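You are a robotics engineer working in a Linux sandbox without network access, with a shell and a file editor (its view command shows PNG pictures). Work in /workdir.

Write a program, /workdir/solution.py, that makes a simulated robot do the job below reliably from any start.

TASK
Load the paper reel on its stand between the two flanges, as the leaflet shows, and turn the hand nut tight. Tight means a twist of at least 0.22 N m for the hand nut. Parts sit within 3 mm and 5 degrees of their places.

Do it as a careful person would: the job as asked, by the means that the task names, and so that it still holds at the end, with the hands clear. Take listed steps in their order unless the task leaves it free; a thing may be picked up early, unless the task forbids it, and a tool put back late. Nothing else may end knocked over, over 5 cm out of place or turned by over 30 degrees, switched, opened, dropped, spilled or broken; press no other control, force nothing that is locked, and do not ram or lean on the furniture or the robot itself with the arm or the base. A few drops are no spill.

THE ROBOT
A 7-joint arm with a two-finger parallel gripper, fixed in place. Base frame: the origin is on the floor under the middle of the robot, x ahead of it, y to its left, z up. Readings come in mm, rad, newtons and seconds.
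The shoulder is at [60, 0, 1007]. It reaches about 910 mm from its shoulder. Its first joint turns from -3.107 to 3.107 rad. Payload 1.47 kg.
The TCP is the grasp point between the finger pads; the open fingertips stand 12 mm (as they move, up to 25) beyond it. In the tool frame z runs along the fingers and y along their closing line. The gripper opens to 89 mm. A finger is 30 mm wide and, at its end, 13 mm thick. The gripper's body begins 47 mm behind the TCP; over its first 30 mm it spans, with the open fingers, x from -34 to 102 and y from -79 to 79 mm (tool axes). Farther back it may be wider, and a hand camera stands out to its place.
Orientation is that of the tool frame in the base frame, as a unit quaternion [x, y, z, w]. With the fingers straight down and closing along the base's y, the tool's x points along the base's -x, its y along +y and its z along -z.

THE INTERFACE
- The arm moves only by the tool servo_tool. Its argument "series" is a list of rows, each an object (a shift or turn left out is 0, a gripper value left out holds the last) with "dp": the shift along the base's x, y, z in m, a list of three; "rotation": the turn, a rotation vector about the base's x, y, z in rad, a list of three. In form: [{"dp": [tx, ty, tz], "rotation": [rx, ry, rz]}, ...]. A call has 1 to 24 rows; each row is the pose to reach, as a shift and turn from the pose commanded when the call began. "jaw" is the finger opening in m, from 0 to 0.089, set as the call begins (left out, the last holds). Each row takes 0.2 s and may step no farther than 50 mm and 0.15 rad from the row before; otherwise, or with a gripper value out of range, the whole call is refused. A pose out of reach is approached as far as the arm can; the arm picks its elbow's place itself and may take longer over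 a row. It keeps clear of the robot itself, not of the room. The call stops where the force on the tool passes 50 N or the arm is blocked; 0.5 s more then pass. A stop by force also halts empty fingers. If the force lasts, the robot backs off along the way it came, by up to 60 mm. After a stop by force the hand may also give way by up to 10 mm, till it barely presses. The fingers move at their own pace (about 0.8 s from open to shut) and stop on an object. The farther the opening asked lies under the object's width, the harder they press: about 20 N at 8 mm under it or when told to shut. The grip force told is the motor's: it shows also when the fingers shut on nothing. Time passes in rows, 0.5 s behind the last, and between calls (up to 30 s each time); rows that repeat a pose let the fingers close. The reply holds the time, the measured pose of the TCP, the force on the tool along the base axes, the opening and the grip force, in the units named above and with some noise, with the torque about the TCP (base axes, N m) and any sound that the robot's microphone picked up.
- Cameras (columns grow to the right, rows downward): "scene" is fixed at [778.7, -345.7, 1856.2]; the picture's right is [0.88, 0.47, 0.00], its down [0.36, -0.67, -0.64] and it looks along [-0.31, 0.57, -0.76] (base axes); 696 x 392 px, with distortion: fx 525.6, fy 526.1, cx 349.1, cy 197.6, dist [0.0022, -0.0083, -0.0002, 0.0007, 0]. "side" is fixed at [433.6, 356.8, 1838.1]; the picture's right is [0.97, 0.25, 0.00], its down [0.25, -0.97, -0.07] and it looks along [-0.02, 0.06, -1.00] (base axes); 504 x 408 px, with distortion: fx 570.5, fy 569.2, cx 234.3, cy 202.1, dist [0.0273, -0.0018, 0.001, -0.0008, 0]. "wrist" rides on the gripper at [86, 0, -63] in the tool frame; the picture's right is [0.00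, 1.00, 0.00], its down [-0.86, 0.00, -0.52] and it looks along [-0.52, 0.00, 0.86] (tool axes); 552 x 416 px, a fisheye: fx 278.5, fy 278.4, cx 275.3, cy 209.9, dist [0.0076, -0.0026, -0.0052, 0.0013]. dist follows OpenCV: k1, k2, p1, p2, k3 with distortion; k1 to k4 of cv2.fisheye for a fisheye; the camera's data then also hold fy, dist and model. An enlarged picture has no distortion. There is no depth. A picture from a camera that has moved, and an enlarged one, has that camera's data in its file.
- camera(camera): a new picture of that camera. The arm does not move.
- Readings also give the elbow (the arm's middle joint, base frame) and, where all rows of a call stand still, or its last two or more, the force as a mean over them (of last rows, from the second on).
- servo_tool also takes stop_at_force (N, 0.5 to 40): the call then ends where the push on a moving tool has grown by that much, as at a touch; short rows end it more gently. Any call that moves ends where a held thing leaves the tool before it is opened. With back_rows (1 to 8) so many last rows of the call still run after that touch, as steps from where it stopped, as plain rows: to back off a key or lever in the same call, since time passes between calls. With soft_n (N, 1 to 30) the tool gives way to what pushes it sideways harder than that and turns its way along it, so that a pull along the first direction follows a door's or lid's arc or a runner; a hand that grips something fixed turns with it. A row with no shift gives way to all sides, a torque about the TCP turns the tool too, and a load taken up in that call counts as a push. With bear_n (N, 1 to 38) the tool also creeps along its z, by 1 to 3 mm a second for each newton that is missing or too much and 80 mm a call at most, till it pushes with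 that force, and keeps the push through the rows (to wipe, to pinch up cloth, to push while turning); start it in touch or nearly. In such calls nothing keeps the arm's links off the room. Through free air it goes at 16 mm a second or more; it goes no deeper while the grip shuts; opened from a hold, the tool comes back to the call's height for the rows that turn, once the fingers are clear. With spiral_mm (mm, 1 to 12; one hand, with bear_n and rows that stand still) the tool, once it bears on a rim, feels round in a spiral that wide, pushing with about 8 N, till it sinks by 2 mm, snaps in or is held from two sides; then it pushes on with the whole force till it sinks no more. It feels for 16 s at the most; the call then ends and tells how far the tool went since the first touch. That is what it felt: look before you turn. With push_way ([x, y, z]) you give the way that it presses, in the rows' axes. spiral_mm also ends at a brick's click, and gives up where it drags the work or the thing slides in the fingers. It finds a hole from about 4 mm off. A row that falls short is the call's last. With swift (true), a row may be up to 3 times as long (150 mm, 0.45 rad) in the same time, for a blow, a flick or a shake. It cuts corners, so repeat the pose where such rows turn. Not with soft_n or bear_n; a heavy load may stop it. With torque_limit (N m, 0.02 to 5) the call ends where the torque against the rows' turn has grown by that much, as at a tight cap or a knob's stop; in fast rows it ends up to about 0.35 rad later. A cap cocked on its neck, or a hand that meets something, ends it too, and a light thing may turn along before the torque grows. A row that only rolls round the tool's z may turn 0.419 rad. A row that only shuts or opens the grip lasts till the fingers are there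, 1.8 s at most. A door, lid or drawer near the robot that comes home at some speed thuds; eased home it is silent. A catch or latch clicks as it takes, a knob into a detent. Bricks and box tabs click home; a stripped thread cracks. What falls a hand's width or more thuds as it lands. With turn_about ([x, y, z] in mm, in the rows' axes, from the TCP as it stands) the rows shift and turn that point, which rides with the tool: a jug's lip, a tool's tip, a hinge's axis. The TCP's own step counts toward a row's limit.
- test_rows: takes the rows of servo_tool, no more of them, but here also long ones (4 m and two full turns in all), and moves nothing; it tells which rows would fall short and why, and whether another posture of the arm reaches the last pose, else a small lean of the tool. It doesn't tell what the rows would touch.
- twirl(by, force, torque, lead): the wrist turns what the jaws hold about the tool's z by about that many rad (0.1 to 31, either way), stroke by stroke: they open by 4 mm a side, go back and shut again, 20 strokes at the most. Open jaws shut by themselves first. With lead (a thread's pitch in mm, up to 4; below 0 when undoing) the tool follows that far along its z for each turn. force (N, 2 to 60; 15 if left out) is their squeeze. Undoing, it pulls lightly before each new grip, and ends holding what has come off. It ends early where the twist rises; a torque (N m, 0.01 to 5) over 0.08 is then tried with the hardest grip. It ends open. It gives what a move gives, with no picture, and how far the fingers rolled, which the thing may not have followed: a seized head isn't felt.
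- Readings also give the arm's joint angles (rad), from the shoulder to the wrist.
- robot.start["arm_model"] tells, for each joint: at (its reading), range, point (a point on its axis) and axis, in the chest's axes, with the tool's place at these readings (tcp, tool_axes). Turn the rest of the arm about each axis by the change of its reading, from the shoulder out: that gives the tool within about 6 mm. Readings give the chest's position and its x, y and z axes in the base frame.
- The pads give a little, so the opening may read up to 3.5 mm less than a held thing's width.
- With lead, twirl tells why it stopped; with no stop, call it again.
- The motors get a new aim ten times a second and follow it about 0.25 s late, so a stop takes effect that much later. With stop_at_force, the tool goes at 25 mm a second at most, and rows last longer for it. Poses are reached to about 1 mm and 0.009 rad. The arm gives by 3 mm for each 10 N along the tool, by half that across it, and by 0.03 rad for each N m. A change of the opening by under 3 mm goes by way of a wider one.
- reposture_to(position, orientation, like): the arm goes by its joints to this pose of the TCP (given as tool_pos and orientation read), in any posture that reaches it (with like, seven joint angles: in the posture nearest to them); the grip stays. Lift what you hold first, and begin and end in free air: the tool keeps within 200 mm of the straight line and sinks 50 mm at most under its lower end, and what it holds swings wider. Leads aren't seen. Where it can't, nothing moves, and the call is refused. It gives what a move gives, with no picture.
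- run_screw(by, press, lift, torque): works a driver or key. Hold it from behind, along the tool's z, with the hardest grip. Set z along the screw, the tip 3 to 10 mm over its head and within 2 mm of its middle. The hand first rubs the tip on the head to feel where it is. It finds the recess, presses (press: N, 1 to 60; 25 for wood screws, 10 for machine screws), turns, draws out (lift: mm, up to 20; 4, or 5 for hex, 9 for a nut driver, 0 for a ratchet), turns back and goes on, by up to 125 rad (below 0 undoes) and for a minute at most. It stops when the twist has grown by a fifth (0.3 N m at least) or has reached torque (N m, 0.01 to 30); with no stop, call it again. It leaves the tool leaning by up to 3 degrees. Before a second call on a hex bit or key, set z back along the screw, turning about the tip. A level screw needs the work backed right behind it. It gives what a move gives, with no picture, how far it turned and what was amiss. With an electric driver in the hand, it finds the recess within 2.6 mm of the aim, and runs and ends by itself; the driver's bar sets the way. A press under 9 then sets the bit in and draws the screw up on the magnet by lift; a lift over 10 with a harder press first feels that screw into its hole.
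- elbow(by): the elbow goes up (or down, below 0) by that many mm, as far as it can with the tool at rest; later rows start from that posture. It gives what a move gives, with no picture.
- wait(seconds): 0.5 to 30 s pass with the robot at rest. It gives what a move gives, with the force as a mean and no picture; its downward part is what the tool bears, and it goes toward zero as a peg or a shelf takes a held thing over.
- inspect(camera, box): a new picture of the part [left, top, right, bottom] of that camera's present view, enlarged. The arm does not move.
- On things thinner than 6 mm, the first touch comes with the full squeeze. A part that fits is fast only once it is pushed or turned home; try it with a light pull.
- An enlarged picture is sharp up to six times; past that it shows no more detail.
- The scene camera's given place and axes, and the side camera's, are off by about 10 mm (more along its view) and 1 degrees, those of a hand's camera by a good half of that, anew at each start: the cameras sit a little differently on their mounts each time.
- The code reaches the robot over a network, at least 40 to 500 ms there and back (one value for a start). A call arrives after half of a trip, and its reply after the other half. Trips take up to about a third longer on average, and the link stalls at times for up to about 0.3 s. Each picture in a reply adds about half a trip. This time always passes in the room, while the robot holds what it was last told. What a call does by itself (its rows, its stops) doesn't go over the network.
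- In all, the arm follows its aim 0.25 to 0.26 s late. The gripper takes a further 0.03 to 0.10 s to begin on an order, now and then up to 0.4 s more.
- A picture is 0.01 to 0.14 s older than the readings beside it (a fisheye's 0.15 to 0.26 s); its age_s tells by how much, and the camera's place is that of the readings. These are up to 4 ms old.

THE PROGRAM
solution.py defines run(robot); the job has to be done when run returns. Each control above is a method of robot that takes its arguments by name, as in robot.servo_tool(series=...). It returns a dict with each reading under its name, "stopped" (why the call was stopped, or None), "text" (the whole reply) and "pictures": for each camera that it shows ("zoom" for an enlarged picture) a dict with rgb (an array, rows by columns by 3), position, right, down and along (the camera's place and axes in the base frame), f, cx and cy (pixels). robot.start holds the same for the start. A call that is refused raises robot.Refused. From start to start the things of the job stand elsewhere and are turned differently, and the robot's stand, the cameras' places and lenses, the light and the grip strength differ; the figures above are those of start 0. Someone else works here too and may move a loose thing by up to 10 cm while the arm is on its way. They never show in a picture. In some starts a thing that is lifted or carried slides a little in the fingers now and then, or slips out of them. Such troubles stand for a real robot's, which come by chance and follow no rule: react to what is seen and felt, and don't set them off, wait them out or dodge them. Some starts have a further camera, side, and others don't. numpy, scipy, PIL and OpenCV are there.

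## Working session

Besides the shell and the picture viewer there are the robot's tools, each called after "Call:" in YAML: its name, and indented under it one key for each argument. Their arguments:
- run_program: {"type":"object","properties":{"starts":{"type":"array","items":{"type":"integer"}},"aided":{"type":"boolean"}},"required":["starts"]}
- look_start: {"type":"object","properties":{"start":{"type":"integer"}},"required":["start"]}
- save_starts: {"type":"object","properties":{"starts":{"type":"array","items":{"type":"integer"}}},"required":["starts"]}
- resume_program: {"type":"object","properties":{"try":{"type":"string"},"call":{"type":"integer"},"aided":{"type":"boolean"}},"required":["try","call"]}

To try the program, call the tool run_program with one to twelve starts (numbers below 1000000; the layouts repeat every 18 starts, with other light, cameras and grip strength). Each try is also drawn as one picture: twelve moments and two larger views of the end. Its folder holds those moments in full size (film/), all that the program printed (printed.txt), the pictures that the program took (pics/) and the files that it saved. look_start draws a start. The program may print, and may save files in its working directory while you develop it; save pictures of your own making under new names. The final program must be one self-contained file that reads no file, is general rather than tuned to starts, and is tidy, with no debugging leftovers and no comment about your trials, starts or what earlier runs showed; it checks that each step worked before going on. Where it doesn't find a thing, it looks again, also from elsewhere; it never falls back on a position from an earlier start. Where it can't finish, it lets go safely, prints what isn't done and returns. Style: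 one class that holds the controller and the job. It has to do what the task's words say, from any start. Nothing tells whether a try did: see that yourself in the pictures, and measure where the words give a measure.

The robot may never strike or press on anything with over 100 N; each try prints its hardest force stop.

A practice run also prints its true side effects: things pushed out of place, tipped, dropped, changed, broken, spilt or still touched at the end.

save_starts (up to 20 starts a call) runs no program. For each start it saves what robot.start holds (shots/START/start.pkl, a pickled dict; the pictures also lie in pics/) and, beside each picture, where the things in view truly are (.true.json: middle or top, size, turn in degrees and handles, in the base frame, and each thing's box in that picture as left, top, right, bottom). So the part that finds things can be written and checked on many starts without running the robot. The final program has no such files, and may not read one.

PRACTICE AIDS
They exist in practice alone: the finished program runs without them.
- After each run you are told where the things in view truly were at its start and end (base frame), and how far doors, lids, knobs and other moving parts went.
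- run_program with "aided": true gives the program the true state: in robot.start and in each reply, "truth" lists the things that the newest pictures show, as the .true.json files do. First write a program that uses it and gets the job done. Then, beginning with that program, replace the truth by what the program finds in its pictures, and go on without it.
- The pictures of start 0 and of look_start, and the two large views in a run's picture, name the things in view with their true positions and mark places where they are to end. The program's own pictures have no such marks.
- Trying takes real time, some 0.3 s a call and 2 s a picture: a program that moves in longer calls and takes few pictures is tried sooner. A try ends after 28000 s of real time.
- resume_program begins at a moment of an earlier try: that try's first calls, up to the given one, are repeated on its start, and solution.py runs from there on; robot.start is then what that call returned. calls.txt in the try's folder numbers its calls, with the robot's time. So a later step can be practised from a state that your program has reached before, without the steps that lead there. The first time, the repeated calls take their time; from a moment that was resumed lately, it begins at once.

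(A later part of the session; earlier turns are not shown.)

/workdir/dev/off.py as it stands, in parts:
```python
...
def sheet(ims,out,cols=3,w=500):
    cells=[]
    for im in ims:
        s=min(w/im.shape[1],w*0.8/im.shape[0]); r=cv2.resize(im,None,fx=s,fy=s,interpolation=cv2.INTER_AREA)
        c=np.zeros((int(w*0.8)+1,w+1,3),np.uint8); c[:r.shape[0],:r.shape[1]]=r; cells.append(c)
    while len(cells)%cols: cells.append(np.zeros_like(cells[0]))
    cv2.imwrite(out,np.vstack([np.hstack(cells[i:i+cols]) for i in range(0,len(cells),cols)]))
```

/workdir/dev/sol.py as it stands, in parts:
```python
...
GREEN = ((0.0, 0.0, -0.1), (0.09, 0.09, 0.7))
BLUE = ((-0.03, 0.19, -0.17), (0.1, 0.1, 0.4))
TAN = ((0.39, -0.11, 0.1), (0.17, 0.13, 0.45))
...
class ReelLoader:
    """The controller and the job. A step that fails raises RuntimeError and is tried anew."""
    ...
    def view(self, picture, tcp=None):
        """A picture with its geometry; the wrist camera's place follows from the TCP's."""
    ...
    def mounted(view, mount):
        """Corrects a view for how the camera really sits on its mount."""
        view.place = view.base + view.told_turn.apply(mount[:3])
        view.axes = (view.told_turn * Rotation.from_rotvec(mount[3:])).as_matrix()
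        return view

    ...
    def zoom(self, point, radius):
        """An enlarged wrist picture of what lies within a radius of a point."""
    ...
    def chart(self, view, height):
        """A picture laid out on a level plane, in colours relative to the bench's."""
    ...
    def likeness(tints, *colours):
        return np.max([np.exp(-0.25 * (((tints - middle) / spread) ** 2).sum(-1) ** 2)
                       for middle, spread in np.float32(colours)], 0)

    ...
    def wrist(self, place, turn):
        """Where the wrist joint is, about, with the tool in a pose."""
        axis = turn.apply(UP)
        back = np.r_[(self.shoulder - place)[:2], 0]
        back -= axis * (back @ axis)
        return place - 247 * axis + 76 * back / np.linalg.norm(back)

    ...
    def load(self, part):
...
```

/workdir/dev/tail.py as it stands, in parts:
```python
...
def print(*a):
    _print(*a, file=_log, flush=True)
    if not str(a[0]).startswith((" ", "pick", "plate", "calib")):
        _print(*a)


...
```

Call:
run_program:
  starts: [0,1,2,3,5,6,7,8,10,13]
  aided: true

```text
start 0: the program ran to its end; ended at 277 s after 165 calls; force stops 0; side effects: reel bush was dropped, not set down; reel nut was dropped, not set down; picture: runs/025_start0/film.png
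truly, at the start (base frame, mm): bronze bush middle [243.0, 387.0, 747.0], turned -139.0 degrees; hardboard flange middle [195.0, 532.0, 761.0], turned -41.0 degrees; paper reel middle [387.0, 609.0, 770.0], turned 121.0 degrees; hardboard flange middle [533.0, 251.0, 761.0], turned -55.0 degrees; brake collar middle [544.0, 526.0, 748.0], turned 60.0 degrees; hand nut middle [644.0, 397.0, 752.0], turned 133.0 degrees
truly, at the end (base frame, mm): bronze bush middle [347.0, 273.0, 747.0], turned 45.0 degrees; hardboard flange middle [195.0, 532.0, 761.0], turned -41.0 degrees; paper reel middle [387.0, 609.0, 770.0], turned 121.0 degrees; hardboard flange middle [533.0, 251.0, 761.0], turned -55.0 degrees; brake collar middle [544.0, 526.0, 748.0], turned 60.0 degrees; hand nut middle [616.0, 390.0, 752.0], turned -142.0 degrees; leaflet middle [698.0, 636.0, 873.0], turned -42.0 degrees
D hand nut ([616.0, 390.0, 752.0], 0)
E the arm did not get there (out of reach)
E3 the arm did not get there (out of reach)
E the arm did not get there (out of reach)
E3 the arm did not get there (out of reach)
E3 the arm did not get there (out of reach)

start 1: the program ran to its end; ended at 246 s after 187 calls; force stops 0; side effects: reel bush was dropped, not set down; reel nut was dropped, not set down; picture: runs/025_start1/film.png
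truly, at the start (base frame, mm): bronze bush middle [643.0, 368.0, 747.0], turned 53.0 degrees; hardboard flange middle [224.0, 514.0, 761.0], turned -42.0 degrees; paper reel middle [436.0, 579.0, 770.0], turned 47.0 degrees; hardboard flange middle [563.0, 237.0, 761.0], turned -60.0 degrees; brake collar middle [532.0, 476.0, 748.0], turned 36.0 degrees; hand nut middle [721.0, 395.0, 752.0], turned -55.0 degrees
truly, at the end (base frame, mm): bronze bush middle [555.0, 405.0, 747.0], turned 13.0 degrees; hardboard flange middle [224.0, 514.0, 761.0], turned -42.0 degrees; paper reel middle [436.0, 579.0, 770.0], turned 47.0 degrees; hardboard flange middle [563.0, 237.0, 761.0], turned -60.0 degrees; brake collar middle [567.0, 616.0, 748.0], turned -18.0 degrees; hand nut middle [633.0, 404.0, 760.0], turned 45.0 degrees; leaflet middle [703.0, 646.0, 873.0], turned -47.0 degrees
D hand nut ([630.0, 402.0, 760.0], 90)
E3 the arm did not get there (out of reach)
D brake collar ([567.0, 616.0, 748.0], 0)
E3 the arm did not get there (out of reach)
D bush ([555.0, 405.0, 747.0], 0)

start 2: the program ran to its end; ended at 216 s after 142 calls; force stops 1, the hardest at 71 N; side effects: none; picture: runs/025_start2/film.png
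truly, at the start (base frame, mm): bronze bush middle [398.0, 439.0, 747.0], turned 24.0 degrees; hardboard flange middle [122.0, 491.0, 761.0], turned -84.0 degrees; paper reel middle [289.0, 644.0, 770.0], turned -45.0 degrees; hardboard flange middle [358.0, 268.0, 761.0], turned -33.0 degrees; brake collar middle [359.0, 520.0, 748.0], turned 16.0 degrees; hand nut middle [533.0, 419.0, 752.0], turned 33.0 degrees
truly, at the end (base frame, mm): bronze bush middle [398.0, 439.0, 747.0], turned 24.0 degrees; hardboard flange middle [122.0, 491.0, 761.0], turned -84.0 degrees; paper reel middle [289.0, 644.0, 770.0], turned -45.0 degrees; hardboard flange middle [358.0, 268.0, 761.0], turned -33.0 degrees; brake collar middle [328.0, 530.0, 748.0], turned -142.0 degrees; hand nut middle [662.0, 261.0, 760.0], turned 106.0 degrees; leaflet middle [572.0, 626.0, 873.0], turned -45.0 degrees
D hand nut ([662.0, 261.0, 760.0], 90)
E3 the arm did not get there (stopped in row 7: the force on the tool passed its limit at 71 N (the readings are from after the stop); the commanded pose is now the measured one)
D brake collar ([328.0, 530.0, 748.0], 180)
E3 the arm did not get there (out of reach)
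E the arm did not get there (out of reach)
E3 the arm did not get there (out of reach)

start 3: the program ran to its end; ended at 209 s after 166 calls; force stops 0; side effects: none; picture: runs/025_start3/film.png
truly, at the start (base frame, mm): bronze bush middle [724.0, 281.0, 747.0], turned -81.0 degrees; hardboard flange middle [192.0, 439.0, 761.0], turned -44.0 degrees; paper reel middle [330.0, 643.0, 770.0], turned -26.0 degrees; hardboard flange middle [489.0, 193.0, 761.0], turned -80.0 degrees; brake collar middle [497.0, 489.0, 748.0], turned 48.0 degrees; hand nut middle [657.0, 392.0, 752.0], turned -35.0 degrees
truly, at the end (base frame, mm): bronze bush middle [724.0, 281.0, 747.0], turned -81.0 degrees; hardboard flange middle [192.0, 439.0, 761.0], turned -44.0 degrees; paper reel middle [330.0, 643.0, 770.0], turned -26.0 degrees; hardboard flange middle [489.0, 193.0, 761.0], turned -80.0 degrees; brake collar middle [497.0, 489.0, 748.0], turned 48.0 degrees; hand nut middle [635.0, 388.0, 752.0], turned -13.0 degrees; leaflet middle [631.0, 637.0, 873.0], turned -44.0 degrees
D hand nut ([635.0, 388.0, 752.0], 0)
E the arm did not get there (out of reach)
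D brake collar ([497.0, 489.0, 748.0], 0)
E3 the arm did not get there (out of reach)
E the arm did not get there (out of reach)
D hand nut ([635.0, 388.0, 752.0], 0)
E3 the arm did not get there (out of reach)
E the arm did not get there (out of reach)
D bush ([724.0, 281.0, 747.0], 0)
E3 the arm did not get there (out of reach)

start 5: the program ran to its end; ended at 193 s after 146 calls; force stops 0; side effects: none; picture: runs/025_start5/film.png
truly, at the start (base frame, mm): bronze bush middle [385.0, 582.0, 747.0], turned -113.0 degrees; hardboard flange middle [125.0, 580.0, 761.0], turned -43.0 degrees; paper reel middle [302.0, 710.0, 770.0], turned -65.0 degrees; hardboard flange middle [401.0, 325.0, 761.0], turned -50.0 degrees; brake collar middle [481.0, 456.0, 748.0], turned -84.0 degrees; hand nut middle [611.0, 448.0, 752.0], turned -44.0 degrees
truly, at the end (base frame, mm): bronze bush middle [385.0, 582.0, 747.0], turned -113.0 degrees; hardboard flange middle [125.0, 580.0, 761.0], turned -43.0 degrees; paper reel middle [302.0, 710.0, 770.0], turned -65.0 degrees; hardboard flange middle [401.0, 325.0, 761.0], turned -50.0 degrees; brake collar middle [474.0, 537.0, 760.0], turned -143.0 degrees; hand nut middle [655.0, 518.0, 752.0], turned -101.0 degrees; leaflet middle [649.0, 685.0, 873.0], turned -43.0 degrees
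D hand nut ([655.0, 518.0, 752.0], 180)
E3 the arm did not get there (out of reach)
D brake collar ([474.0, 537.0, 760.0], 90)
E the arm did not get there (out of reach)
E3 the arm did not get there (out of reach)

start 6: the program ran to its end; ended at 214 s after 169 calls; force stops 0; side effects: none; picture: runs/025_start6/film.png
truly, at the start (base frame, mm): bronze bush middle [608.0, 434.0, 747.0], turned -47.0 degrees; hardboard flange middle [57.0, 595.0, 761.0], turned -46.0 degrees; paper reel middle [227.0, 736.0, 770.0], turned -72.0 degrees; hardboard flange middle [366.0, 394.0, 761.0], turned -60.0 degrees; brake collar middle [324.0, 647.0, 748.0], turned 73.0 degrees; hand nut middle [474.0, 492.0, 752.0], turned 156.0 degrees
truly, at the end (base frame, mm): bronze bush middle [608.0, 434.0, 747.0], turned -47.0 degrees; hardboard flange middle [57.0, 595.0, 761.0], turned -46.0 degrees; paper reel middle [227.0, 736.0, 770.0], turned -72.0 degrees; hardboard flange middle [366.0, 394.0, 761.0], turned -60.0 degrees; brake collar middle [365.0, 584.0, 748.0], turned -20.0 degrees; hand nut middle [70.0, 824.0, 752.0], turned 150.0 degrees; leaflet middle [593.0, 650.0, 873.0], turned -45.0 degrees
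D hand nut ([70.0, 824.0, 752.0], 0)
E3 the arm did not get there (out of reach)
D brake collar ([365.0, 584.0, 748.0], 0)
E the arm did not get there (out of reach)
D bush ([608.0, 434.0, 747.0], 0)
E3 the arm did not get there (out of reach)
E the arm did not get there (out of reach)
D brake collar ([365.0, 584.0, 748.0], 0)
E3 the arm did not get there (out of reach)

start 7: the program ran to its end; ended at 210 s after 148 calls; force stops 0; side effects: none; picture: runs/025_start7/film.png
truly, at the start (base frame, mm): bronze bush middle [208.0, 412.0, 747.0], turned -56.0 degrees; hardboard flange middle [95.0, 566.0, 761.0], turned -48.0 degrees; paper reel middle [339.0, 611.0, 770.0], turned 145.0 degrees; hardboard flange middle [452.0, 340.0, 761.0], turned -81.0 degrees; brake collar middle [477.0, 557.0, 748.0], turned -176.0 degrees; hand nut middle [642.0, 406.0, 752.0], turned 130.0 degrees
truly, at the end (base frame, mm): bronze bush middle [208.0, 412.0, 747.0], turned -56.0 degrees; hardboard flange middle [95.0, 566.0, 761.0], turned -48.0 degrees; paper reel middle [339.0, 611.0, 770.0], turned 145.0 degrees; hardboard flange middle [454.0, 336.0, 761.0], turned -84.0 degrees; brake collar middle [516.0, 615.0, 748.0], turned 66.0 degrees; hand nut middle [650.0, 484.0, 752.0], turned 65.0 degrees
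D hand nut ([650.0, 484.0, 752.0], 180)
E3 the arm did not get there (out of reach)
D brake collar ([516.0, 615.0, 748.0], 0)
E3 the arm did not get there (out of reach)
E the bush is no longer where it was seen
D bush ([208.0, 412.0, 747.0], 0)

start 8: the program ran to its end; ended at 222 s after 170 calls; force stops 0; side effects: none; picture: runs/025_start8/film.png
truly, at the start (base frame, mm): bronze bush middle [683.0, 255.0, 747.0], turned -96.0 degrees; hardboard flange middle [194.0, 509.0, 761.0], turned 72.0 degrees; paper reel middle [330.0, 664.0, 770.0], turned -39.0 degrees; hardboard flange middle [360.0, 304.0, 761.0], turned -36.0 degrees; brake collar middle [478.0, 385.0, 748.0], turned 66.0 degrees; hand nut middle [530.0, 522.0, 752.0], turned 112.0 degrees
truly, at the end (base frame, mm): bronze bush middle [683.0, 255.0, 747.0], turned -96.0 degrees; hardboard flange middle [194.0, 509.0, 761.0], turned 72.0 degrees; paper reel middle [330.0, 664.0, 770.0], turned -39.0 degrees; hardboard flange middle [360.0, 304.0, 761.0], turned -36.0 degrees; brake collar middle [471.0, 419.0, 748.0], turned 136.0 degrees; hand nut middle [512.0, 596.0, 752.0], turned 176.0 degrees; leaflet middle [645.0, 640.0, 873.0], turned -48.0 degrees
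D hand nut ([512.0, 596.0, 752.0], 180)
E3 the arm did not get there (out of reach)
D brake collar ([471.0, 419.0, 748.0], 0)
E the arm did not get there (out of reach)
D bush ([683.0, 255.0, 747.0], 0)
E3 the arm did not get there (out of reach)
E the arm did not get there (out of reach)
D brake collar ([471.0, 419.0, 748.0], 0)
E3 the arm did not get there (out of reach)

start 10: the program ran to its end; ended at 232 s after 149 calls; force stops 0; side effects: none; picture: runs/025_start10/film.png
truly, at the start (base frame, mm): bronze bush middle [454.0, 520.0, 747.0], turned 69.0 degrees; hardboard flange middle [91.0, 611.0, 761.0], turned 104.0 degrees; paper reel middle [241.0, 757.0, 770.0], turned -43.0 degrees; hardboard flange middle [350.0, 354.0, 761.0], turned -74.0 degrees; brake collar middle [387.0, 569.0, 748.0], turned -154.0 degrees; hand nut middle [583.0, 315.0, 752.0], turned 159.0 degrees
truly, at the end (base frame, mm): bronze bush middle [454.0, 520.0, 747.0], turned 69.0 degrees; hardboard flange middle [91.0, 611.0, 761.0], turned 104.0 degrees; paper reel middle [241.0, 757.0, 770.0], turned -43.0 degrees; hardboard flange middle [350.0, 354.0, 761.0], turned -74.0 degrees; brake collar middle [387.0, 569.0, 748.0], turned -154.0 degrees; hand nut middle [584.0, 325.0, 752.0], turned 56.0 degrees; leaflet middle [514.0, 770.0, 873.0], turned -49.0 degrees
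E the hand nut slipped out of the fingers
D hand nut ([584.0, 325.0, 752.0], 0)
E the arm did not get there (out of reach)
D brake collar ([387.0, 569.0, 748.0], 0)
E3 the arm did not get there (out of reach)
E the arm did not get there (out of reach)
D hand nut ([584.0, 325.0, 752.0], 0)
E3 the arm did not get there (out of reach)
E the arm did not get there (out of reach)
D bush ([454.0, 520.0, 747.0], 0)
E3 the arm did not get there (out of reach)

start 13: the program ran to its end; ended at 174 s after 144 calls; force stops 0; side effects: none; picture: runs/025_start13/film.png
truly, at the start (base frame, mm): bronze bush middle [655.0, 337.0, 747.0], turned -137.0 degrees; hardboard flange middle [178.0, 582.0, 761.0], turned 138.0 degrees; paper reel middle [326.0, 718.0, 770.0], turned 21.0 degrees; hardboard flange middle [377.0, 428.0, 761.0], turned -28.0 degrees; brake collar middle [438.0, 579.0, 748.0], turned 155.0 degrees; hand nut middle [598.0, 443.0, 752.0], turned 113.0 degrees
truly, at the end (base frame, mm): bronze bush middle [655.0, 337.0, 747.0], turned -137.0 degrees; hardboard flange middle [178.0, 582.0, 761.0], turned 138.0 degrees; paper reel middle [326.0, 718.0, 770.0], turned 21.0 degrees; hardboard flange middle [377.0, 428.0, 761.0], turned -28.0 degrees; brake collar middle [435.0, 585.0, 748.0], turned 153.0 degrees; hand nut middle [411.0, 543.0, 752.0], turned -170.0 degrees; leaflet middle [560.0, 788.0, 873.0], turned -46.0 degrees
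D hand nut ([411.0, 543.0, 752.0], 0)
E the arm did not get there (out of reach)
E3 the arm did not get there (out of reach)
E the arm did not get there (out of reach)
E3 the arm did not get there (out of reach)
E the arm did not get there (out of reach)
E3 the arm did not get there (out of reach)
```

```bash
cd /workdir; grep -n "71 N" -B6 -A3 runs/025_start2/trace.txt | cut -c1-230; echo; sed -n 44,80p runs/025_start3/trace.txt | cut -c1-220; grep -h "^plate" runs/025_*/log.txt
```

```text
37-74 servo_tool t=110.5 p=[118.1, 397.7, 1082.1] F=[0.0, -0.3, 0.4] w=88.7 g=0.0 q=[1.501, -0.674, -0.058, 2.506, -0.08, 0.768, 0.075]   
38-76 servo_tool t=113.9 p=[395.5, 439.3, 1081.0] F=[0.3, 0.3, 0.6] w=88.7 g=0.0 q=[1.255, -0.138, -0.321, 2.065, -0.065, 0.675, 0.033]   
39-78 servo_tool t=116.7 p=[230.0, 529.0, 1080.1] F=[0.2, 0.7, 0.8] w=88.7 g=0.1 q=[1.381, -0.127, -0.115, 2.073, -0.033, 0.648, 0.033]   
40-80 servo_tool t=121.9 p=[695.0, 275.3, 949.8] F=[-0.8, 0.3, 0.1] w=88.7 g=0.1 q=[0.675, 0.822, -0.508, 0.993, 0.387, 1.311, -0.164]   
41-81 servo_tool t=123.0 p=[695.1, 276.5, 932.8] F=[0.5, -0.1, 0.6] w=88.7 g=0.0 q=[0.684, 0.824, -0.503, 1.038, 0.389, 1.264, -0.169]   
42-84 servo_tool t=125.0 p=[694.6, 276.2, 947.8] F=[0.1, -0.3, 0.6] w=88.7 g=0.1 q=[0.674, 0.82, -0.501, 1.0, 0.382, 1.304, -0.161]   
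43:85 servo_tool t=127.1 p=[674.6, 263.3, 955.8] F=[0.2, -0.3, 1.5] w=88.7 g=0.1 q=[0.686, 0.597, -0.454, 1.361, 0.452, 1.075, -0.604]  stopped in row 7: the force on the tool passed its limit at 71 N (the readings are from after 
44-86 servo_tool t=131.3 p=[262.0, 389.2, 1079.7] F=[-0.2, 0.1, 0.0] w=88.7 g=0.0 q=[1.07, -0.553, 0.016, 2.459, 0.031, 0.656, -0.021]   
45-88 servo_tool t=133.3 p=[261.9, 389.3, 1079.8] F=[1.3, -0.7, 0.3] w=56.0 g=0.0 q=[1.07, -0.553, 0.017, 2.459, 0.031, 0.656, -0.021]   jaw=0.056
46-89 servo_tool t=135.9 p=[357.9, 520.4, 948.6] F=[0.0, 0.2, -0.4] w=56.0 g=0.0 q=[1.058, 0.459, -0.01, 1.48, 0.01, 1.206, -0.202]   

89 servo_tool t=109.7 p=[665.0, 408.0, 923.7] F=[0.5, -1.1, -0.5] w=88.8 g=0.0 q=[0.628, 1.044, -0.11, 0.604, 0.101, 1.386, -0.04]   
92 servo_tool t=112.4 p=[663.8, 406.7, 946.3] F=[0.6, 0.1, -0.5] w=88.8 g=0.1 q=[0.66, 1.131, -0.344, 0.394, 0.323, 1.522, -0.073]   
93 servo_tool t=116.0 p=[626.8, 292.2, 951.9] F=[-0.4, -0.5, -0.6] w=88.8 g=0.1 q=[0.051, 0.433, 0.237, 1.749, 1.012, 0.915, -1.871]   
94 servo_tool t=117.2 p=[627.9, 291.4, 898.3] F=[0.1, 0.1, -0.3] w=88.8 g=0.0 q=[0.045, 0.52, 0.253, 1.766, 1.058, 0.85, -1.976]   
97 servo_tool t=118.7 p=[626.6, 290.3, 949.0] F=[0.2, 0.1, 0.5] w=88.8 g=0.1 q=[0.042, 0.435, 0.244, 1.754, 1.011, 0.911, -1.876]   
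98 servo_tool t=121.7 p=[586.0, 352.9, 947.4] F=[0.3, 0.5, 0.3] w=88.8 g=0.1 q=[0.731, 0.337, -0.014, 1.831, 2.297, -0.124, -2.224]   
99 servo_tool t=124.7 p=[539.7, 418.2, 947.6] F=[0.2, 0.2, -0.3] w=88.8 g=0.1 q=[1.204, 1.126, -0.534, 0.679, 2.719, -1.168, -1.691]   
100 servo_tool t=125.9 p=[541.5, 417.0, 898.2] F=[0.6, 0.0, 0.0] w=88.8 g=0.0 q=[1.236, 1.154, -0.531, 0.796, 2.69, -1.072, -1.59]   
103 servo_tool t=127.5 p=[542.5, 418.5, 948.2] F=[-0.2, 0.0, 0.2] w=88.8 g=0.1 q=[1.166, 1.145, -0.466, 0.618, 2.665, -1.201, -1.689]   
104 servo_tool t=130.5 p=[599.7, 365.4, 950.0] F=[-0.3, -0.2, 0.0] w=88.8 g=0.0 q=[0.379, 0.791, 0.515, 1.016, 2.627, -0.892, -2.85]   
105 servo_tool t=131.6 p=[601.9, 366.0, 922.6] F=[-0.2, 0.3, 0.1] w=88.8 g=0.1 q=[0.34, 0.813, 0.581, 1.086, 2.527, -0.838, -2.779]   
108 servo_tool t=132.9 p=[601.4, 365.1, 947.7] F=[-0.7, -0.1, -0.6] w=88.8 g=0.0 q=[0.339, 0.815, 0.613, 1.018, 2.527, -0.909, -2.803]   
109 servo_tool t=135.8 p=[360.3, 354.0, 1083.8] F=[-0.8, -0.2, 0.1] w=88.8 g=0.1 q=[-0.52, 0.408, 1.812, 1.749, 2.475, -1.021, -2.592]   
111 servo_tool t=137.2 p=[360.6, 353.9, 1083.8] F=[-1.1, -1.7, 1.1] w=55.7 g=0.0 q=[-0.518, 0.408, 1.81, 1.747, 2.475, -1.021, -2.594]   jaw=0.056
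112 servo_tool t=139.4 p=[459.0, 454.3, 981.8] F=[-0.1, 0.3, 0.6] w=55.7 g=0.0 q=[0.611, 1.133, 1.361, 0.565, 1.887, -1.555, -2.82]   
113 servo_tool t=141.0 p=[459.1, 454.3, 983.2] F=[-1.1, 0.2, -0.4] w=66.0 g=0.0 q=[0.618, 1.134, 1.361, 0.55, 1.883, -1.56, -2.827]   jaw=0.06570000000000001
114 servo_tool t=142.0 p=[459.1, 454.3, 983.2] F=[0.0, 0.5, 0.0] w=66.0 g=0.1 q=[0.618, 1.134, 1.361, 0.55, 1.883, -1.56, -2.827]   
115 servo_tool t=143.8 p=[459.1, 454.3, 983.2] F=[-0.5, 0.2, 0.2] w=89.0 g=0.1 q=[0.618, 1.134, 1.361, 0.55, 1.883, -1.56, -2.827]   jaw=0.089
116 servo_tool t=145.8 p=[358.8, 353.1, 1081.7] F=[0.5, 0.6, -0.1] w=89.0 g=0.0 q=[-0.401, 0.627, 1.908, 1.798, 2.189, -1.175, -2.367]   
119 servo_tool t=147.9 p=[419.7, 227.5, 1081.1] F=[0.0, -0.1, -0.9] w=89.0 g=0.1 q=[-0.833, 0.703, 2.096, 1.951, 2.142, -1.227, -2.258]   
121 servo_tool t=150.7 p=[223.2, 394.2, 1082.8] F=[0.8, -0.1, -0.1] w=89.0 g=0.1 q=[-0.342, 0.559, 2.084, 1.916, 2.302, -1.114, -2.391]   
123 servo_tool t=153.6 p=[501.0, 376.9, 1080.7] F=[-0.3, 0.5, 0.0] w=89.0 g=0.1 q=[0.07, 0.803, 1.456, 1.168, 2.044, -1.311, -2.569]   
125 servo_tool t=156.0 p=[357.9, 498.4, 1081.3] F=[-0.1, -0.7, 0.4] w=89.0 g=0.1 q=[0.386, 0.805, 1.471, 1.187, 2.023, -1.307, -2.55]   
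127 servo_tool t=157.7 p=[404.4, 504.3, 1043.5] F=[0.3, -0.2, 0.4] w=89.0 g=0.1 q=[0.75, 1.04, 1.356, 0.503, 1.902, -1.536, -2.857]   
128 servo_tool t=159.7 p=[358.3, 354.0, 1080.5] F=[0.3, 0.0, 0.0] w=89.0 g=0.0 q=[-0.436, 0.56, 1.881, 1.789, 2.264, -1.121, -2.417]   
131 servo_tool t=161.6 p=[358.3, 354.0, 1080.5] F=[0.5, -0.6, 0.8] w=58.1 g=0.0 q=[-0.436, 0.562, 1.88, 1.789, 2.264, -1.122, -2.417]   jaw=0.058
132 servo_tool t=163.8 p=[537.3, 375.7, 992.6] F=[-0.2, 0.6, -0.4] w=58.1 g=0.0 q=[0.492, 1.126, 1.285, 0.424, 1.953, -1.553, -2.92]   
133 servo_tool t=165.4 p=[537.5, 375.8, 993.6] F=[0.8, -0.3, -0.3] w=67.8 g=0.0 q=[0.489, 1.122, 1.288, 0.431, 1.951, -1.552, -2.916]   jaw=0.0681
134 servo_tool t=166.4 p=[537.5, 375.8, 993.6] F=[0.7, 0.4, 0.4] w=67.8 g=0.1 q=[0.489, 1.122, 1.288, 0.431, 1.951, -1.552, -2.916]   
135 servo_tool t=168.2 p=[537.5, 375.8, 993.6] F=[0.0, -0.4, 0.8] w=88.8 g=0.1 q=[0.489, 1.122, 1.288, 0.431, 1.951, -1.552, -2.916]   jaw=0.089
136 servo_tool t=170.4 p=[359.2, 355.1, 1081.7] F=[-0.9, -0.2, -1.1] w=88.8 g=0.1 q=[-0.443, 0.508, 1.843, 1.766, 2.327, -1.094, -2.466]   
139 servo_tool t=172.5 p=[420.2, 227.5, 1081.5] F=[0.2, -0.3, -0.6] w=88.8 g=0.1 q=[-0.934, 0.595, 2.091, 1.934, 2.257, -1.131, -2.36]   
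141 servo_tool t=175.2 p=[221.8, 390.3, 1083.4] F=[0.2, 0.0, 1.1] w=88.8 g=0.1 q=[-0.461, 0.475, 2.115, 1.911, 2.417, -1.051, -2.477]   
143 servo_tool t=178.2 p=[503.1, 378.8, 1080.2] F=[0.1, -0.8, 0.3] w=88.8 g=0.0 q=[0.105, 0.749, 1.335, 1.14, 2.145, -1.264, -2.613]   
145 servo_tool t=180.6 p=[355.9, 498.0, 1082.1] F=[-0.2, 0.5, -0.5] w=88.8 g=0.0 q=[0.398, 0.745, 1.381, 1.183, 2.115, -1.262, -2.583]   
147 servo_tool t=182.4 p=[450.1, 469.4, 1042.2] F=[-0.1, 0.0, -0.2] w=88.8 g=0.0 q=[0.66, 1.033, 1.299, 0.48, 1.981, -1.524, -2.897]   
148 servo_tool t=184.4 p=[358.0, 357.1, 1080.7] F=[0.3, -0.5, -0.3] w=88.8 g=0.1 q=[-0.389, 0.6, 1.881, 1.785, 2.21, -1.159, -2.379]   
plate -45.1 [420.6 420.3 896.2] 739.7
plate -45.1 [420.  421.  896.7] 740.2
plate -45.8 [279.6 490.8 896.8] 740.3
plate -43.2 [313.9 526.6 896.4] 739.9
plate -45.0 [279.5 420.8 896.3] 739.8
plate -44.7 [384.7 384.7 896.5] 740.0
plate -44.6 [349.6 491.7 896.3] 739.8
plate -45.8 [279.4 491.6 896.4] 739.9
plate -44.8 [314.7 456.8 896.5] 740.0
plate -45.3 [349.8 420.8 896.4] 739.9
```

View /workdir/runs/025_start2/film.png

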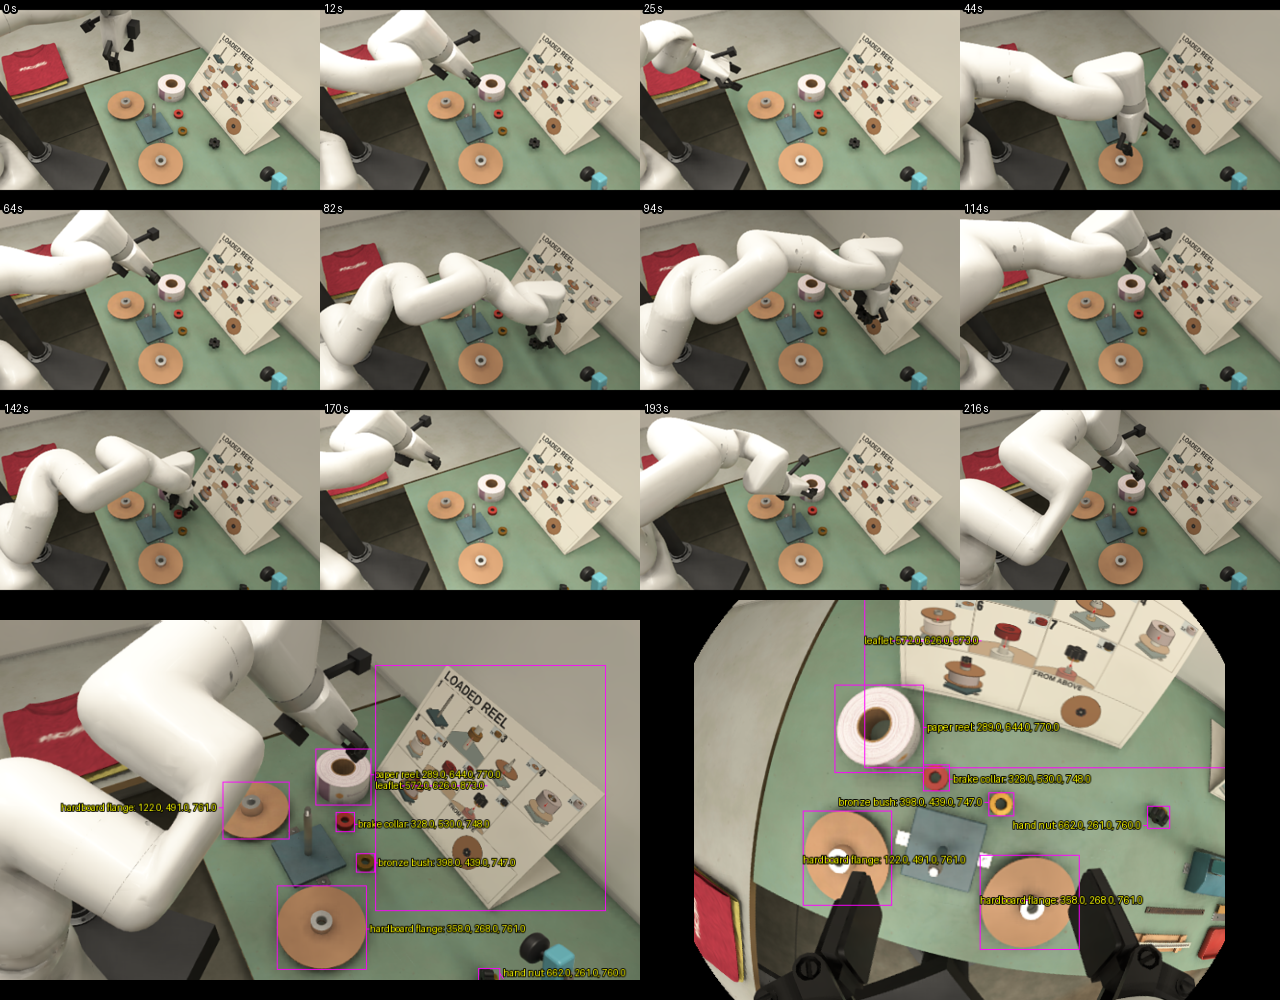

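```bash
cd /workdir; cat > /tmp/a.py <<'E'
import sys,glob,json; sys.path.insert(0,'/workdir/dev')
from off import *
for r in sorted(glob.glob('runs/025_*')):
    D=pickle.load(open(r+'/drops.pkl','rb'))
    print(r,[(d['name'],d['truth']['centre'],d['truth']['tilt']) for d in D], len(glob.glob(r+'/pics/*wrist.png')))
E
python3 /tmp/a.py; ls runs/025_start2/pics | tr '\n' ' '; cat runs/025_start2/pics/000_wrist.json 2>/dev/null | head -c 600; python3 - <<'E'
import cv2,numpy as np
a=cv2.imread('/workdir/shots/2/pics/'+sorted(__import__('os').listdir('/workdir/shots/2/pics'))[1])
print(sorted(__import__('os').listdir('/workdir/shots/2/pics')))
E
```

```text
runs/025_start0 [('hand nut', [616.0, 390.0, 752.0], 0)] 40
runs/025_start1 [('bush', [555.0, 405.0, 747.0], 0)] 36
runs/025_start10 [('hand nut', [584.0, 325.0, 752.0], 0)] 43
runs/025_start13 [('hand nut', [411.0, 543.0, 752.0], 0)] 37
runs/025_start2 [] 33
runs/025_start3 [('hand nut', [635.0, 388.0, 752.0], 0)] 44
runs/025_start5 [('brake collar', [474.0, 537.0, 760.0], 90)] 34
runs/025_start6 [('brake collar', [365.0, 584.0, 748.0], 0)] 43
runs/025_start7 [('bush', [208.0, 412.0, 747.0], 0)] 36
runs/025_start8 [('brake collar', [471.0, 419.0, 748.0], 0)] 43
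000_scene.json 000_scene.png 000_side.json 000_side.png 000_wrist.json 000_wrist.png 004_scene.json 004_scene.png 006_wrist.json 006_wrist.png 009_wrist.json 009_wrist.png 010_zoom.json 010_zoom.png 011_zoom.json 011_zoom.png 014_wrist.json 014_wrist.png 015_zoom.json 015_zoom.png 019_wrist.json 019_wrist.png 020_zoom.json 020_zoom.png 024_wrist.json 024_wrist.png 025_zoom.json 025_zoom.png 028_wrist.json 028_wrist.png 029_zoom.json 029_zoom.png 032_wrist.json 032_wrist.png 033_zoom.json 033_zoom.png 035_wrist.json 035_wrist.png 036_zoom.json 036_zoom.png 039_wrist.json 039_wrist.png 042_zoom.json 042_zoom.png 046_zoom.json 046_zoom.png 048_wrist.json 048_wrist.png 049_zoom.json 049_zoom.png 050_zoom.json 050_zoom.png 051_zoom.json 051_zoom.png 052_zoom.json 052_zoom.png 054_zoom.json 054_zoom.png 055_zoom.json 055_zoom.png 056_zoom.json 056_zoom.png 057_zoom.json 057_zoom.png 058_zoom.json 058_zoom.png 061_wrist.json 061_wrist.png 066_zoom.json 066_zoom.png 068_zoom.json 068_zoom.png 077_zoom.json 077_zoom.png 086_wrist.json 086_wrist.png 087_wrist.json 087_wrist.png 090_wrist.json 090_wrist.png 092_wrist.json 092_wrist.png 095_wrist.json 095_wrist.png 097_wrist.json 097_wrist.png 101_wrist.json 101_wrist.png 102_zoom.json 102_zoom.png 107_wrist.json 107_wrist.png 111_zoom.json 111_zoom.png 114_zoom.json 114_zoom.png 122_zoom.json 122_zoom.png 129_wrist.json 129_wrist.png 130_wrist.json 130_wrist.png 132_wrist.json 132_wrist.png 135_wrist.json 135_wrist.png 137_wrist.json 137_wrist.png 139_wrist.json 139_wrist.png 143_wrist.json 143_wrist.png 144_zoom.json 144_zoom.png 148_wrist.json 148_wrist.png 149_zoom.json 149_zoom.png 155_wrist.json 155_wrist.png 163_wrist.json 163_wrist.png 164_wrist.json 164_wrist.png 166_wrist.json 166_wrist.png 168_wrist.json 168_wrist.png {"position":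 [115.2, 367.8, 1199.7], "right": [-0.0002, 1.0, 0.0022], "down": [0.8558, -0.001, 0.5172], "along": [0.5172, 0.002, -0.8558], "f": 278.5, "cx": 275.3, "cy": 209.9, "fy": 278.4, "dist": [0.0076, -0.0026, -0.0052, 0.0013], "model": "fisheye", "age_s": 0.213}['000_scene.json', '000_scene.png', '000_scene.true.json', '000_side.json', '000_side.png', '000_side.true.json', '000_wrist.json', '000_wrist.png', '000_wrist.true.json']
```

```bash
cd /workdir; cat > /tmp/carve.py <<'E'
import sys,glob,json; sys.path.insert(0,'/workdir/dev')
from off import *
from sol import *
def state(run):
    f=sorted(glob.glob(f'runs/{run}/state_*'))[0]
    s=ReelLoader.__new__(ReelLoader); s.__dict__.update(pickle.load(open(f,'rb'))); return s,int(f.split('state_')[1][:3])
def wide(run,s,last):
    V=[]
    for f in sorted(glob.glob(f'runs/{run}/pics/*wrist.png')):
        n=int(f.split('/')[-1][:3])
        if 0<n<=last+2:
            p=json.load(open(f[:-3]+'json')); p['rgb']=cv2.imread(f)[:,:,::-1].copy()
            v=s.view(p); V.append(s.mounted(v,np.r_[0,0,0,s.mount[3:]]))
    return V
if __name__=='__main__':
    ims=[]
    for run in ('025_start2','025_start1','024_start210'):
        s,n=state(run); V=wide(run,s,n); print(len(V))
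        H=np.zeros(s.workspace.shape); 
        for h in range(0,330,15):
            free=np.zeros(H.shape,bool)
            for v in V:
                t=s.chart(v,s.bench+h)
                free|=s.likeness(t,GREEN,BLUE,TAN)>0.5
            H[~free]=h+15
        ims.append(cv2.applyColorMap(np.clip(H/330*255,0,255).astype(np.uint8),cv2.COLORMAP_TURBO)[::-1])
        ims.append(cv2.applyColorMap(np.clip(s.clutter/330*255,0,255).astype(np.uint8),cv2.COLORMAP_TURBO)[::-1])
        ims.append(V[-1].rgb[:,:,::-1])
    sheet(ims,'/tmp/s.png')
E
python3 /tmp/carve.py
```

```text
10
10
10
```

View /tmp/s.png

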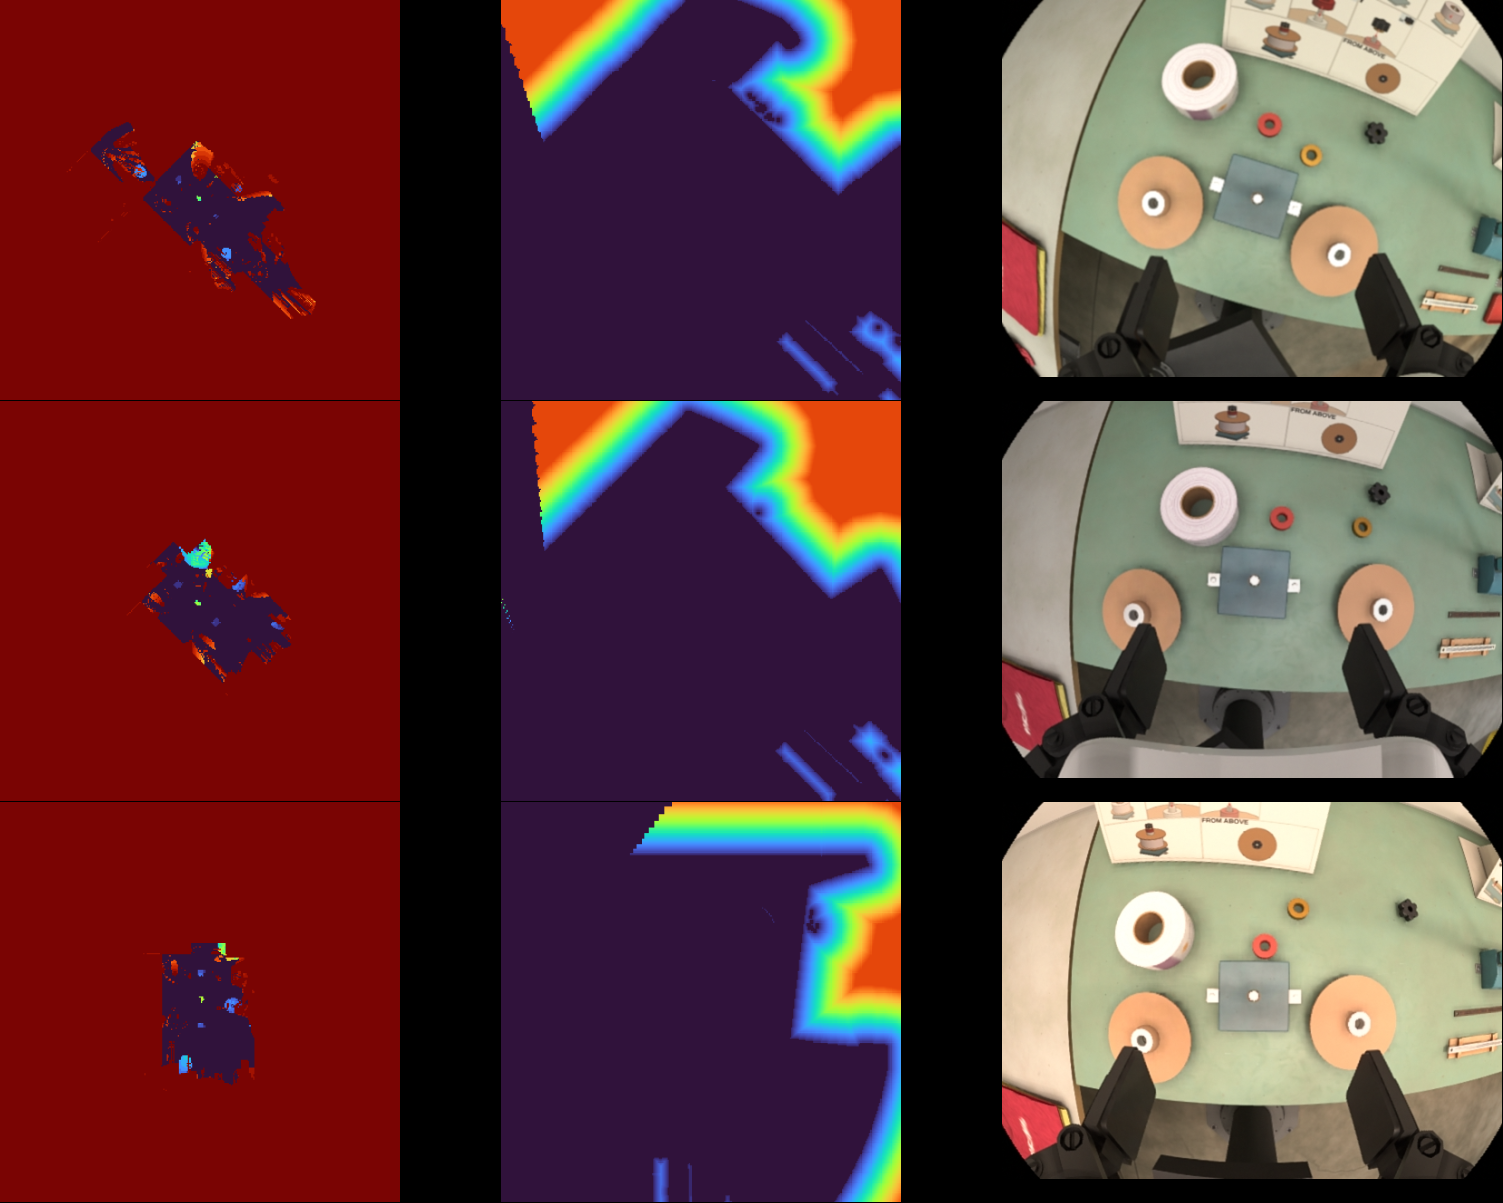

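```bash
cd /workdir; cat > /tmp/a.py <<'E'
import sys,glob,json; sys.path.insert(0,'/workdir/dev')
from off import *
ims=[cv2.imread(f'runs/025_start2/pics/{n}.png') for n in ('000_scene','000_side','028_wrist','032_wrist','087_wrist','090_wrist')]
c=np.zeros((416*2,696*3,3),np.uint8)
for i,im in enumerate(ims): c[i//3*416:i//3*416+im.shape[0], i%3*696:i%3*696+im.shape[1]]=im
cv2.imwrite('/tmp/s.png',c)
E
python3 /tmp/a.py
```

```text
(no output)
```

View /tmp/s.png

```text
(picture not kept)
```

```bash
cd /workdir; python3 - <<'E'
import glob,re,numpy as np
for r in sorted(glob.glob('runs/02[124]_*')):
    Q=np.array([eval(m) for m in re.findall(r'q=(\[[^\]]*\])',open(r+'/trace.txt').read())])
    print(r[5:], 'q6min',Q[:,5].min(),'q3',Q[:,2].min(),Q[:,2].max(),'q5',Q[:,4].min(),Q[:,4].max(),'q7',Q[:,6].min(),Q[:,6].max())
E
cat > /tmp/a.py <<'E'
import sys,glob,json; sys.path.insert(0,'/workdir/dev')
from off import *
ims=[]
for d in pickle.load(open('runs/025_start5/drops.pkl','rb')):
    ims+=[cv2.imdecode(z.rgb,1)[:,:,::-1] for w,z in d['near'][:2]]
for r in ('025_start1','025_start5','025_start7','025_start8','025_start2'):
    fs=[f for f in sorted(glob.glob(f'runs/{r}/pics/*zoom.png')) if 70<int(f.split('/')[-1][:3])<105]
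    print(r,[f.split('/')[-1] for f in fs])
    ims+=[cv2.imread(f) for f in fs[:2]]
sheet(ims,'/tmp/s.png',cols=4,w=380)
E
python3 /tmp/a.py
```

```text
021_start200 q6min 0.113 q3 -1.632 1.148 q5 -2.07 1.794 q7 -2.429 2.662
021_start202 q6min 0.246 q3 -1.021 1.044 q5 -1.963 1.705 q7 -2.264 2.85
021_start203 q6min -0.002 q3 -1.246 2.087 q5 -1.963 1.52 q7 -2.178 2.824
021_start204 q6min 0.269 q3 -0.962 0.518 q5 -1.011 1.845 q7 -2.241 3.063
021_start205 q6min -0.129 q3 -1.314 2.183 q5 -1.963 1.932 q7 -2.295 2.681
021_start206 q6min -0.19 q3 -2.332 0.634 q5 -2.053 1.325 q7 -1.665 2.808
021_start208 q6min 0.079 q3 -1.052 0.646 q5 -1.014 1.693 q7 -2.251 2.826
021_start209 q6min -0.258 q3 -1.777 1.719 q5 -2.007 1.901 q7 -2.14 2.648
021_start210 q6min -0.483 q3 -0.382 2.815 q5 -0.876 0.984 q7 -1.97 2.824
021_start211 q6min 0.073 q3 -1.255 0.564 q5 -1.857 1.681 q7 -2.161 3.065
021_start212 q6min -0.422 q3 -1.778 2.093 q5 -1.611 1.559 q7 -2.098 2.793
021_start213 q6min -0.01 q3 -2.393 0.686 q5 -2.161 1.693 q7 -1.822 2.663
022_start216 q6min 0.08 q3 -1.454 1.091 q5 -2.011 1.63 q7 -2.457 2.81
022_start217 q6min 0.138 q3 -0.323 1.169 q5 -2.035 1.656 q7 -2.218 2.801
022_start219 q6min 0.126 q3 -1.299 1.014 q5 -2.11 1.789 q7 -2.339 2.669
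022_start222 q6min 0.182 q3 -1.283 0.634 q5 -1.077 1.817 q7 -2.264 2.824
022_start223 q6min -0.061 q3 -1.306 2.452 q5 -2.251 0.475 q7 -1.623 2.798
022_start225 q6min 0.229 q3 -1.162 1.068 q5 -2.026 1.121 q7 -1.744 2.662
022_start227 q6min -0.002 q3 -1.161 0.899 q5 -1.028 2.084 q7 -2.623 1.965
022_start228 q6min 0.232 q3 -0.379 1.138 q5 -0.51 2.208 q7 -2.658 1.686
022_start230 q6min -0.138 q3 -2.073 0.478 q5 -2.063 1.517 q7 -1.881 3.063
022_start232 q6min -0.134 q3 -2.396 -0.023 q5 -1.049 2.122 q7 -2.299 2.944
022_start233 q6min 0.063 q3 -1.234 2.019 q5 -2.039 2.037 q7 -2.525 2.834
022_start240 q6min 0.269 q3 -0.553 0.63 q5 -0.923 1.847 q7 -2.22 2.826
024_start14 q6min 0.265 q3 -1.279 0.475 q5 -0.967 0.333 q7 -1.375 1.965
024_start204 q6min 0.255 q3 -1.187 0.241 q5 -1.037 0.529 q7 -1.676 1.934
024_start205 q6min 0.262 q3 -1.311 0.387 q5 -1.068 0.759 q7 -1.831 1.981
024_start209 q6min 0.278 q3 -1.25 0.162 q5 -1.038 0.391 q7 -1.147 1.988
024_start210 q6min 0.286 q3 -0.363 1.1 q5 -0.396 0.876 q7 -1.969 1.581
024_start225 q6min 0.262 q3 -1.162 0.735 q5 -1.028 0.276 q7 -1.508 1.984
024_start227 q6min 0.274 q3 -1.161 0.428 q5 -1.033 0.267 q7 -1.267 1.963
024_start233 q6min 0.248 q3 -1.22 1.04 q5 -0.934 0.71 q7 -1.824 1.944
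025_start1 ['076_zoom.png', '104_zoom.png']
025_start5 ['075_zoom.png', '103_zoom.png']
025_start7 ['098_zoom.png', '100_zoom.png']
025_start8 ['073_zoom.png', '102_zoom.png', '104_zoom.png']
025_start2 ['077_zoom.png', '102_zoom.png']
```

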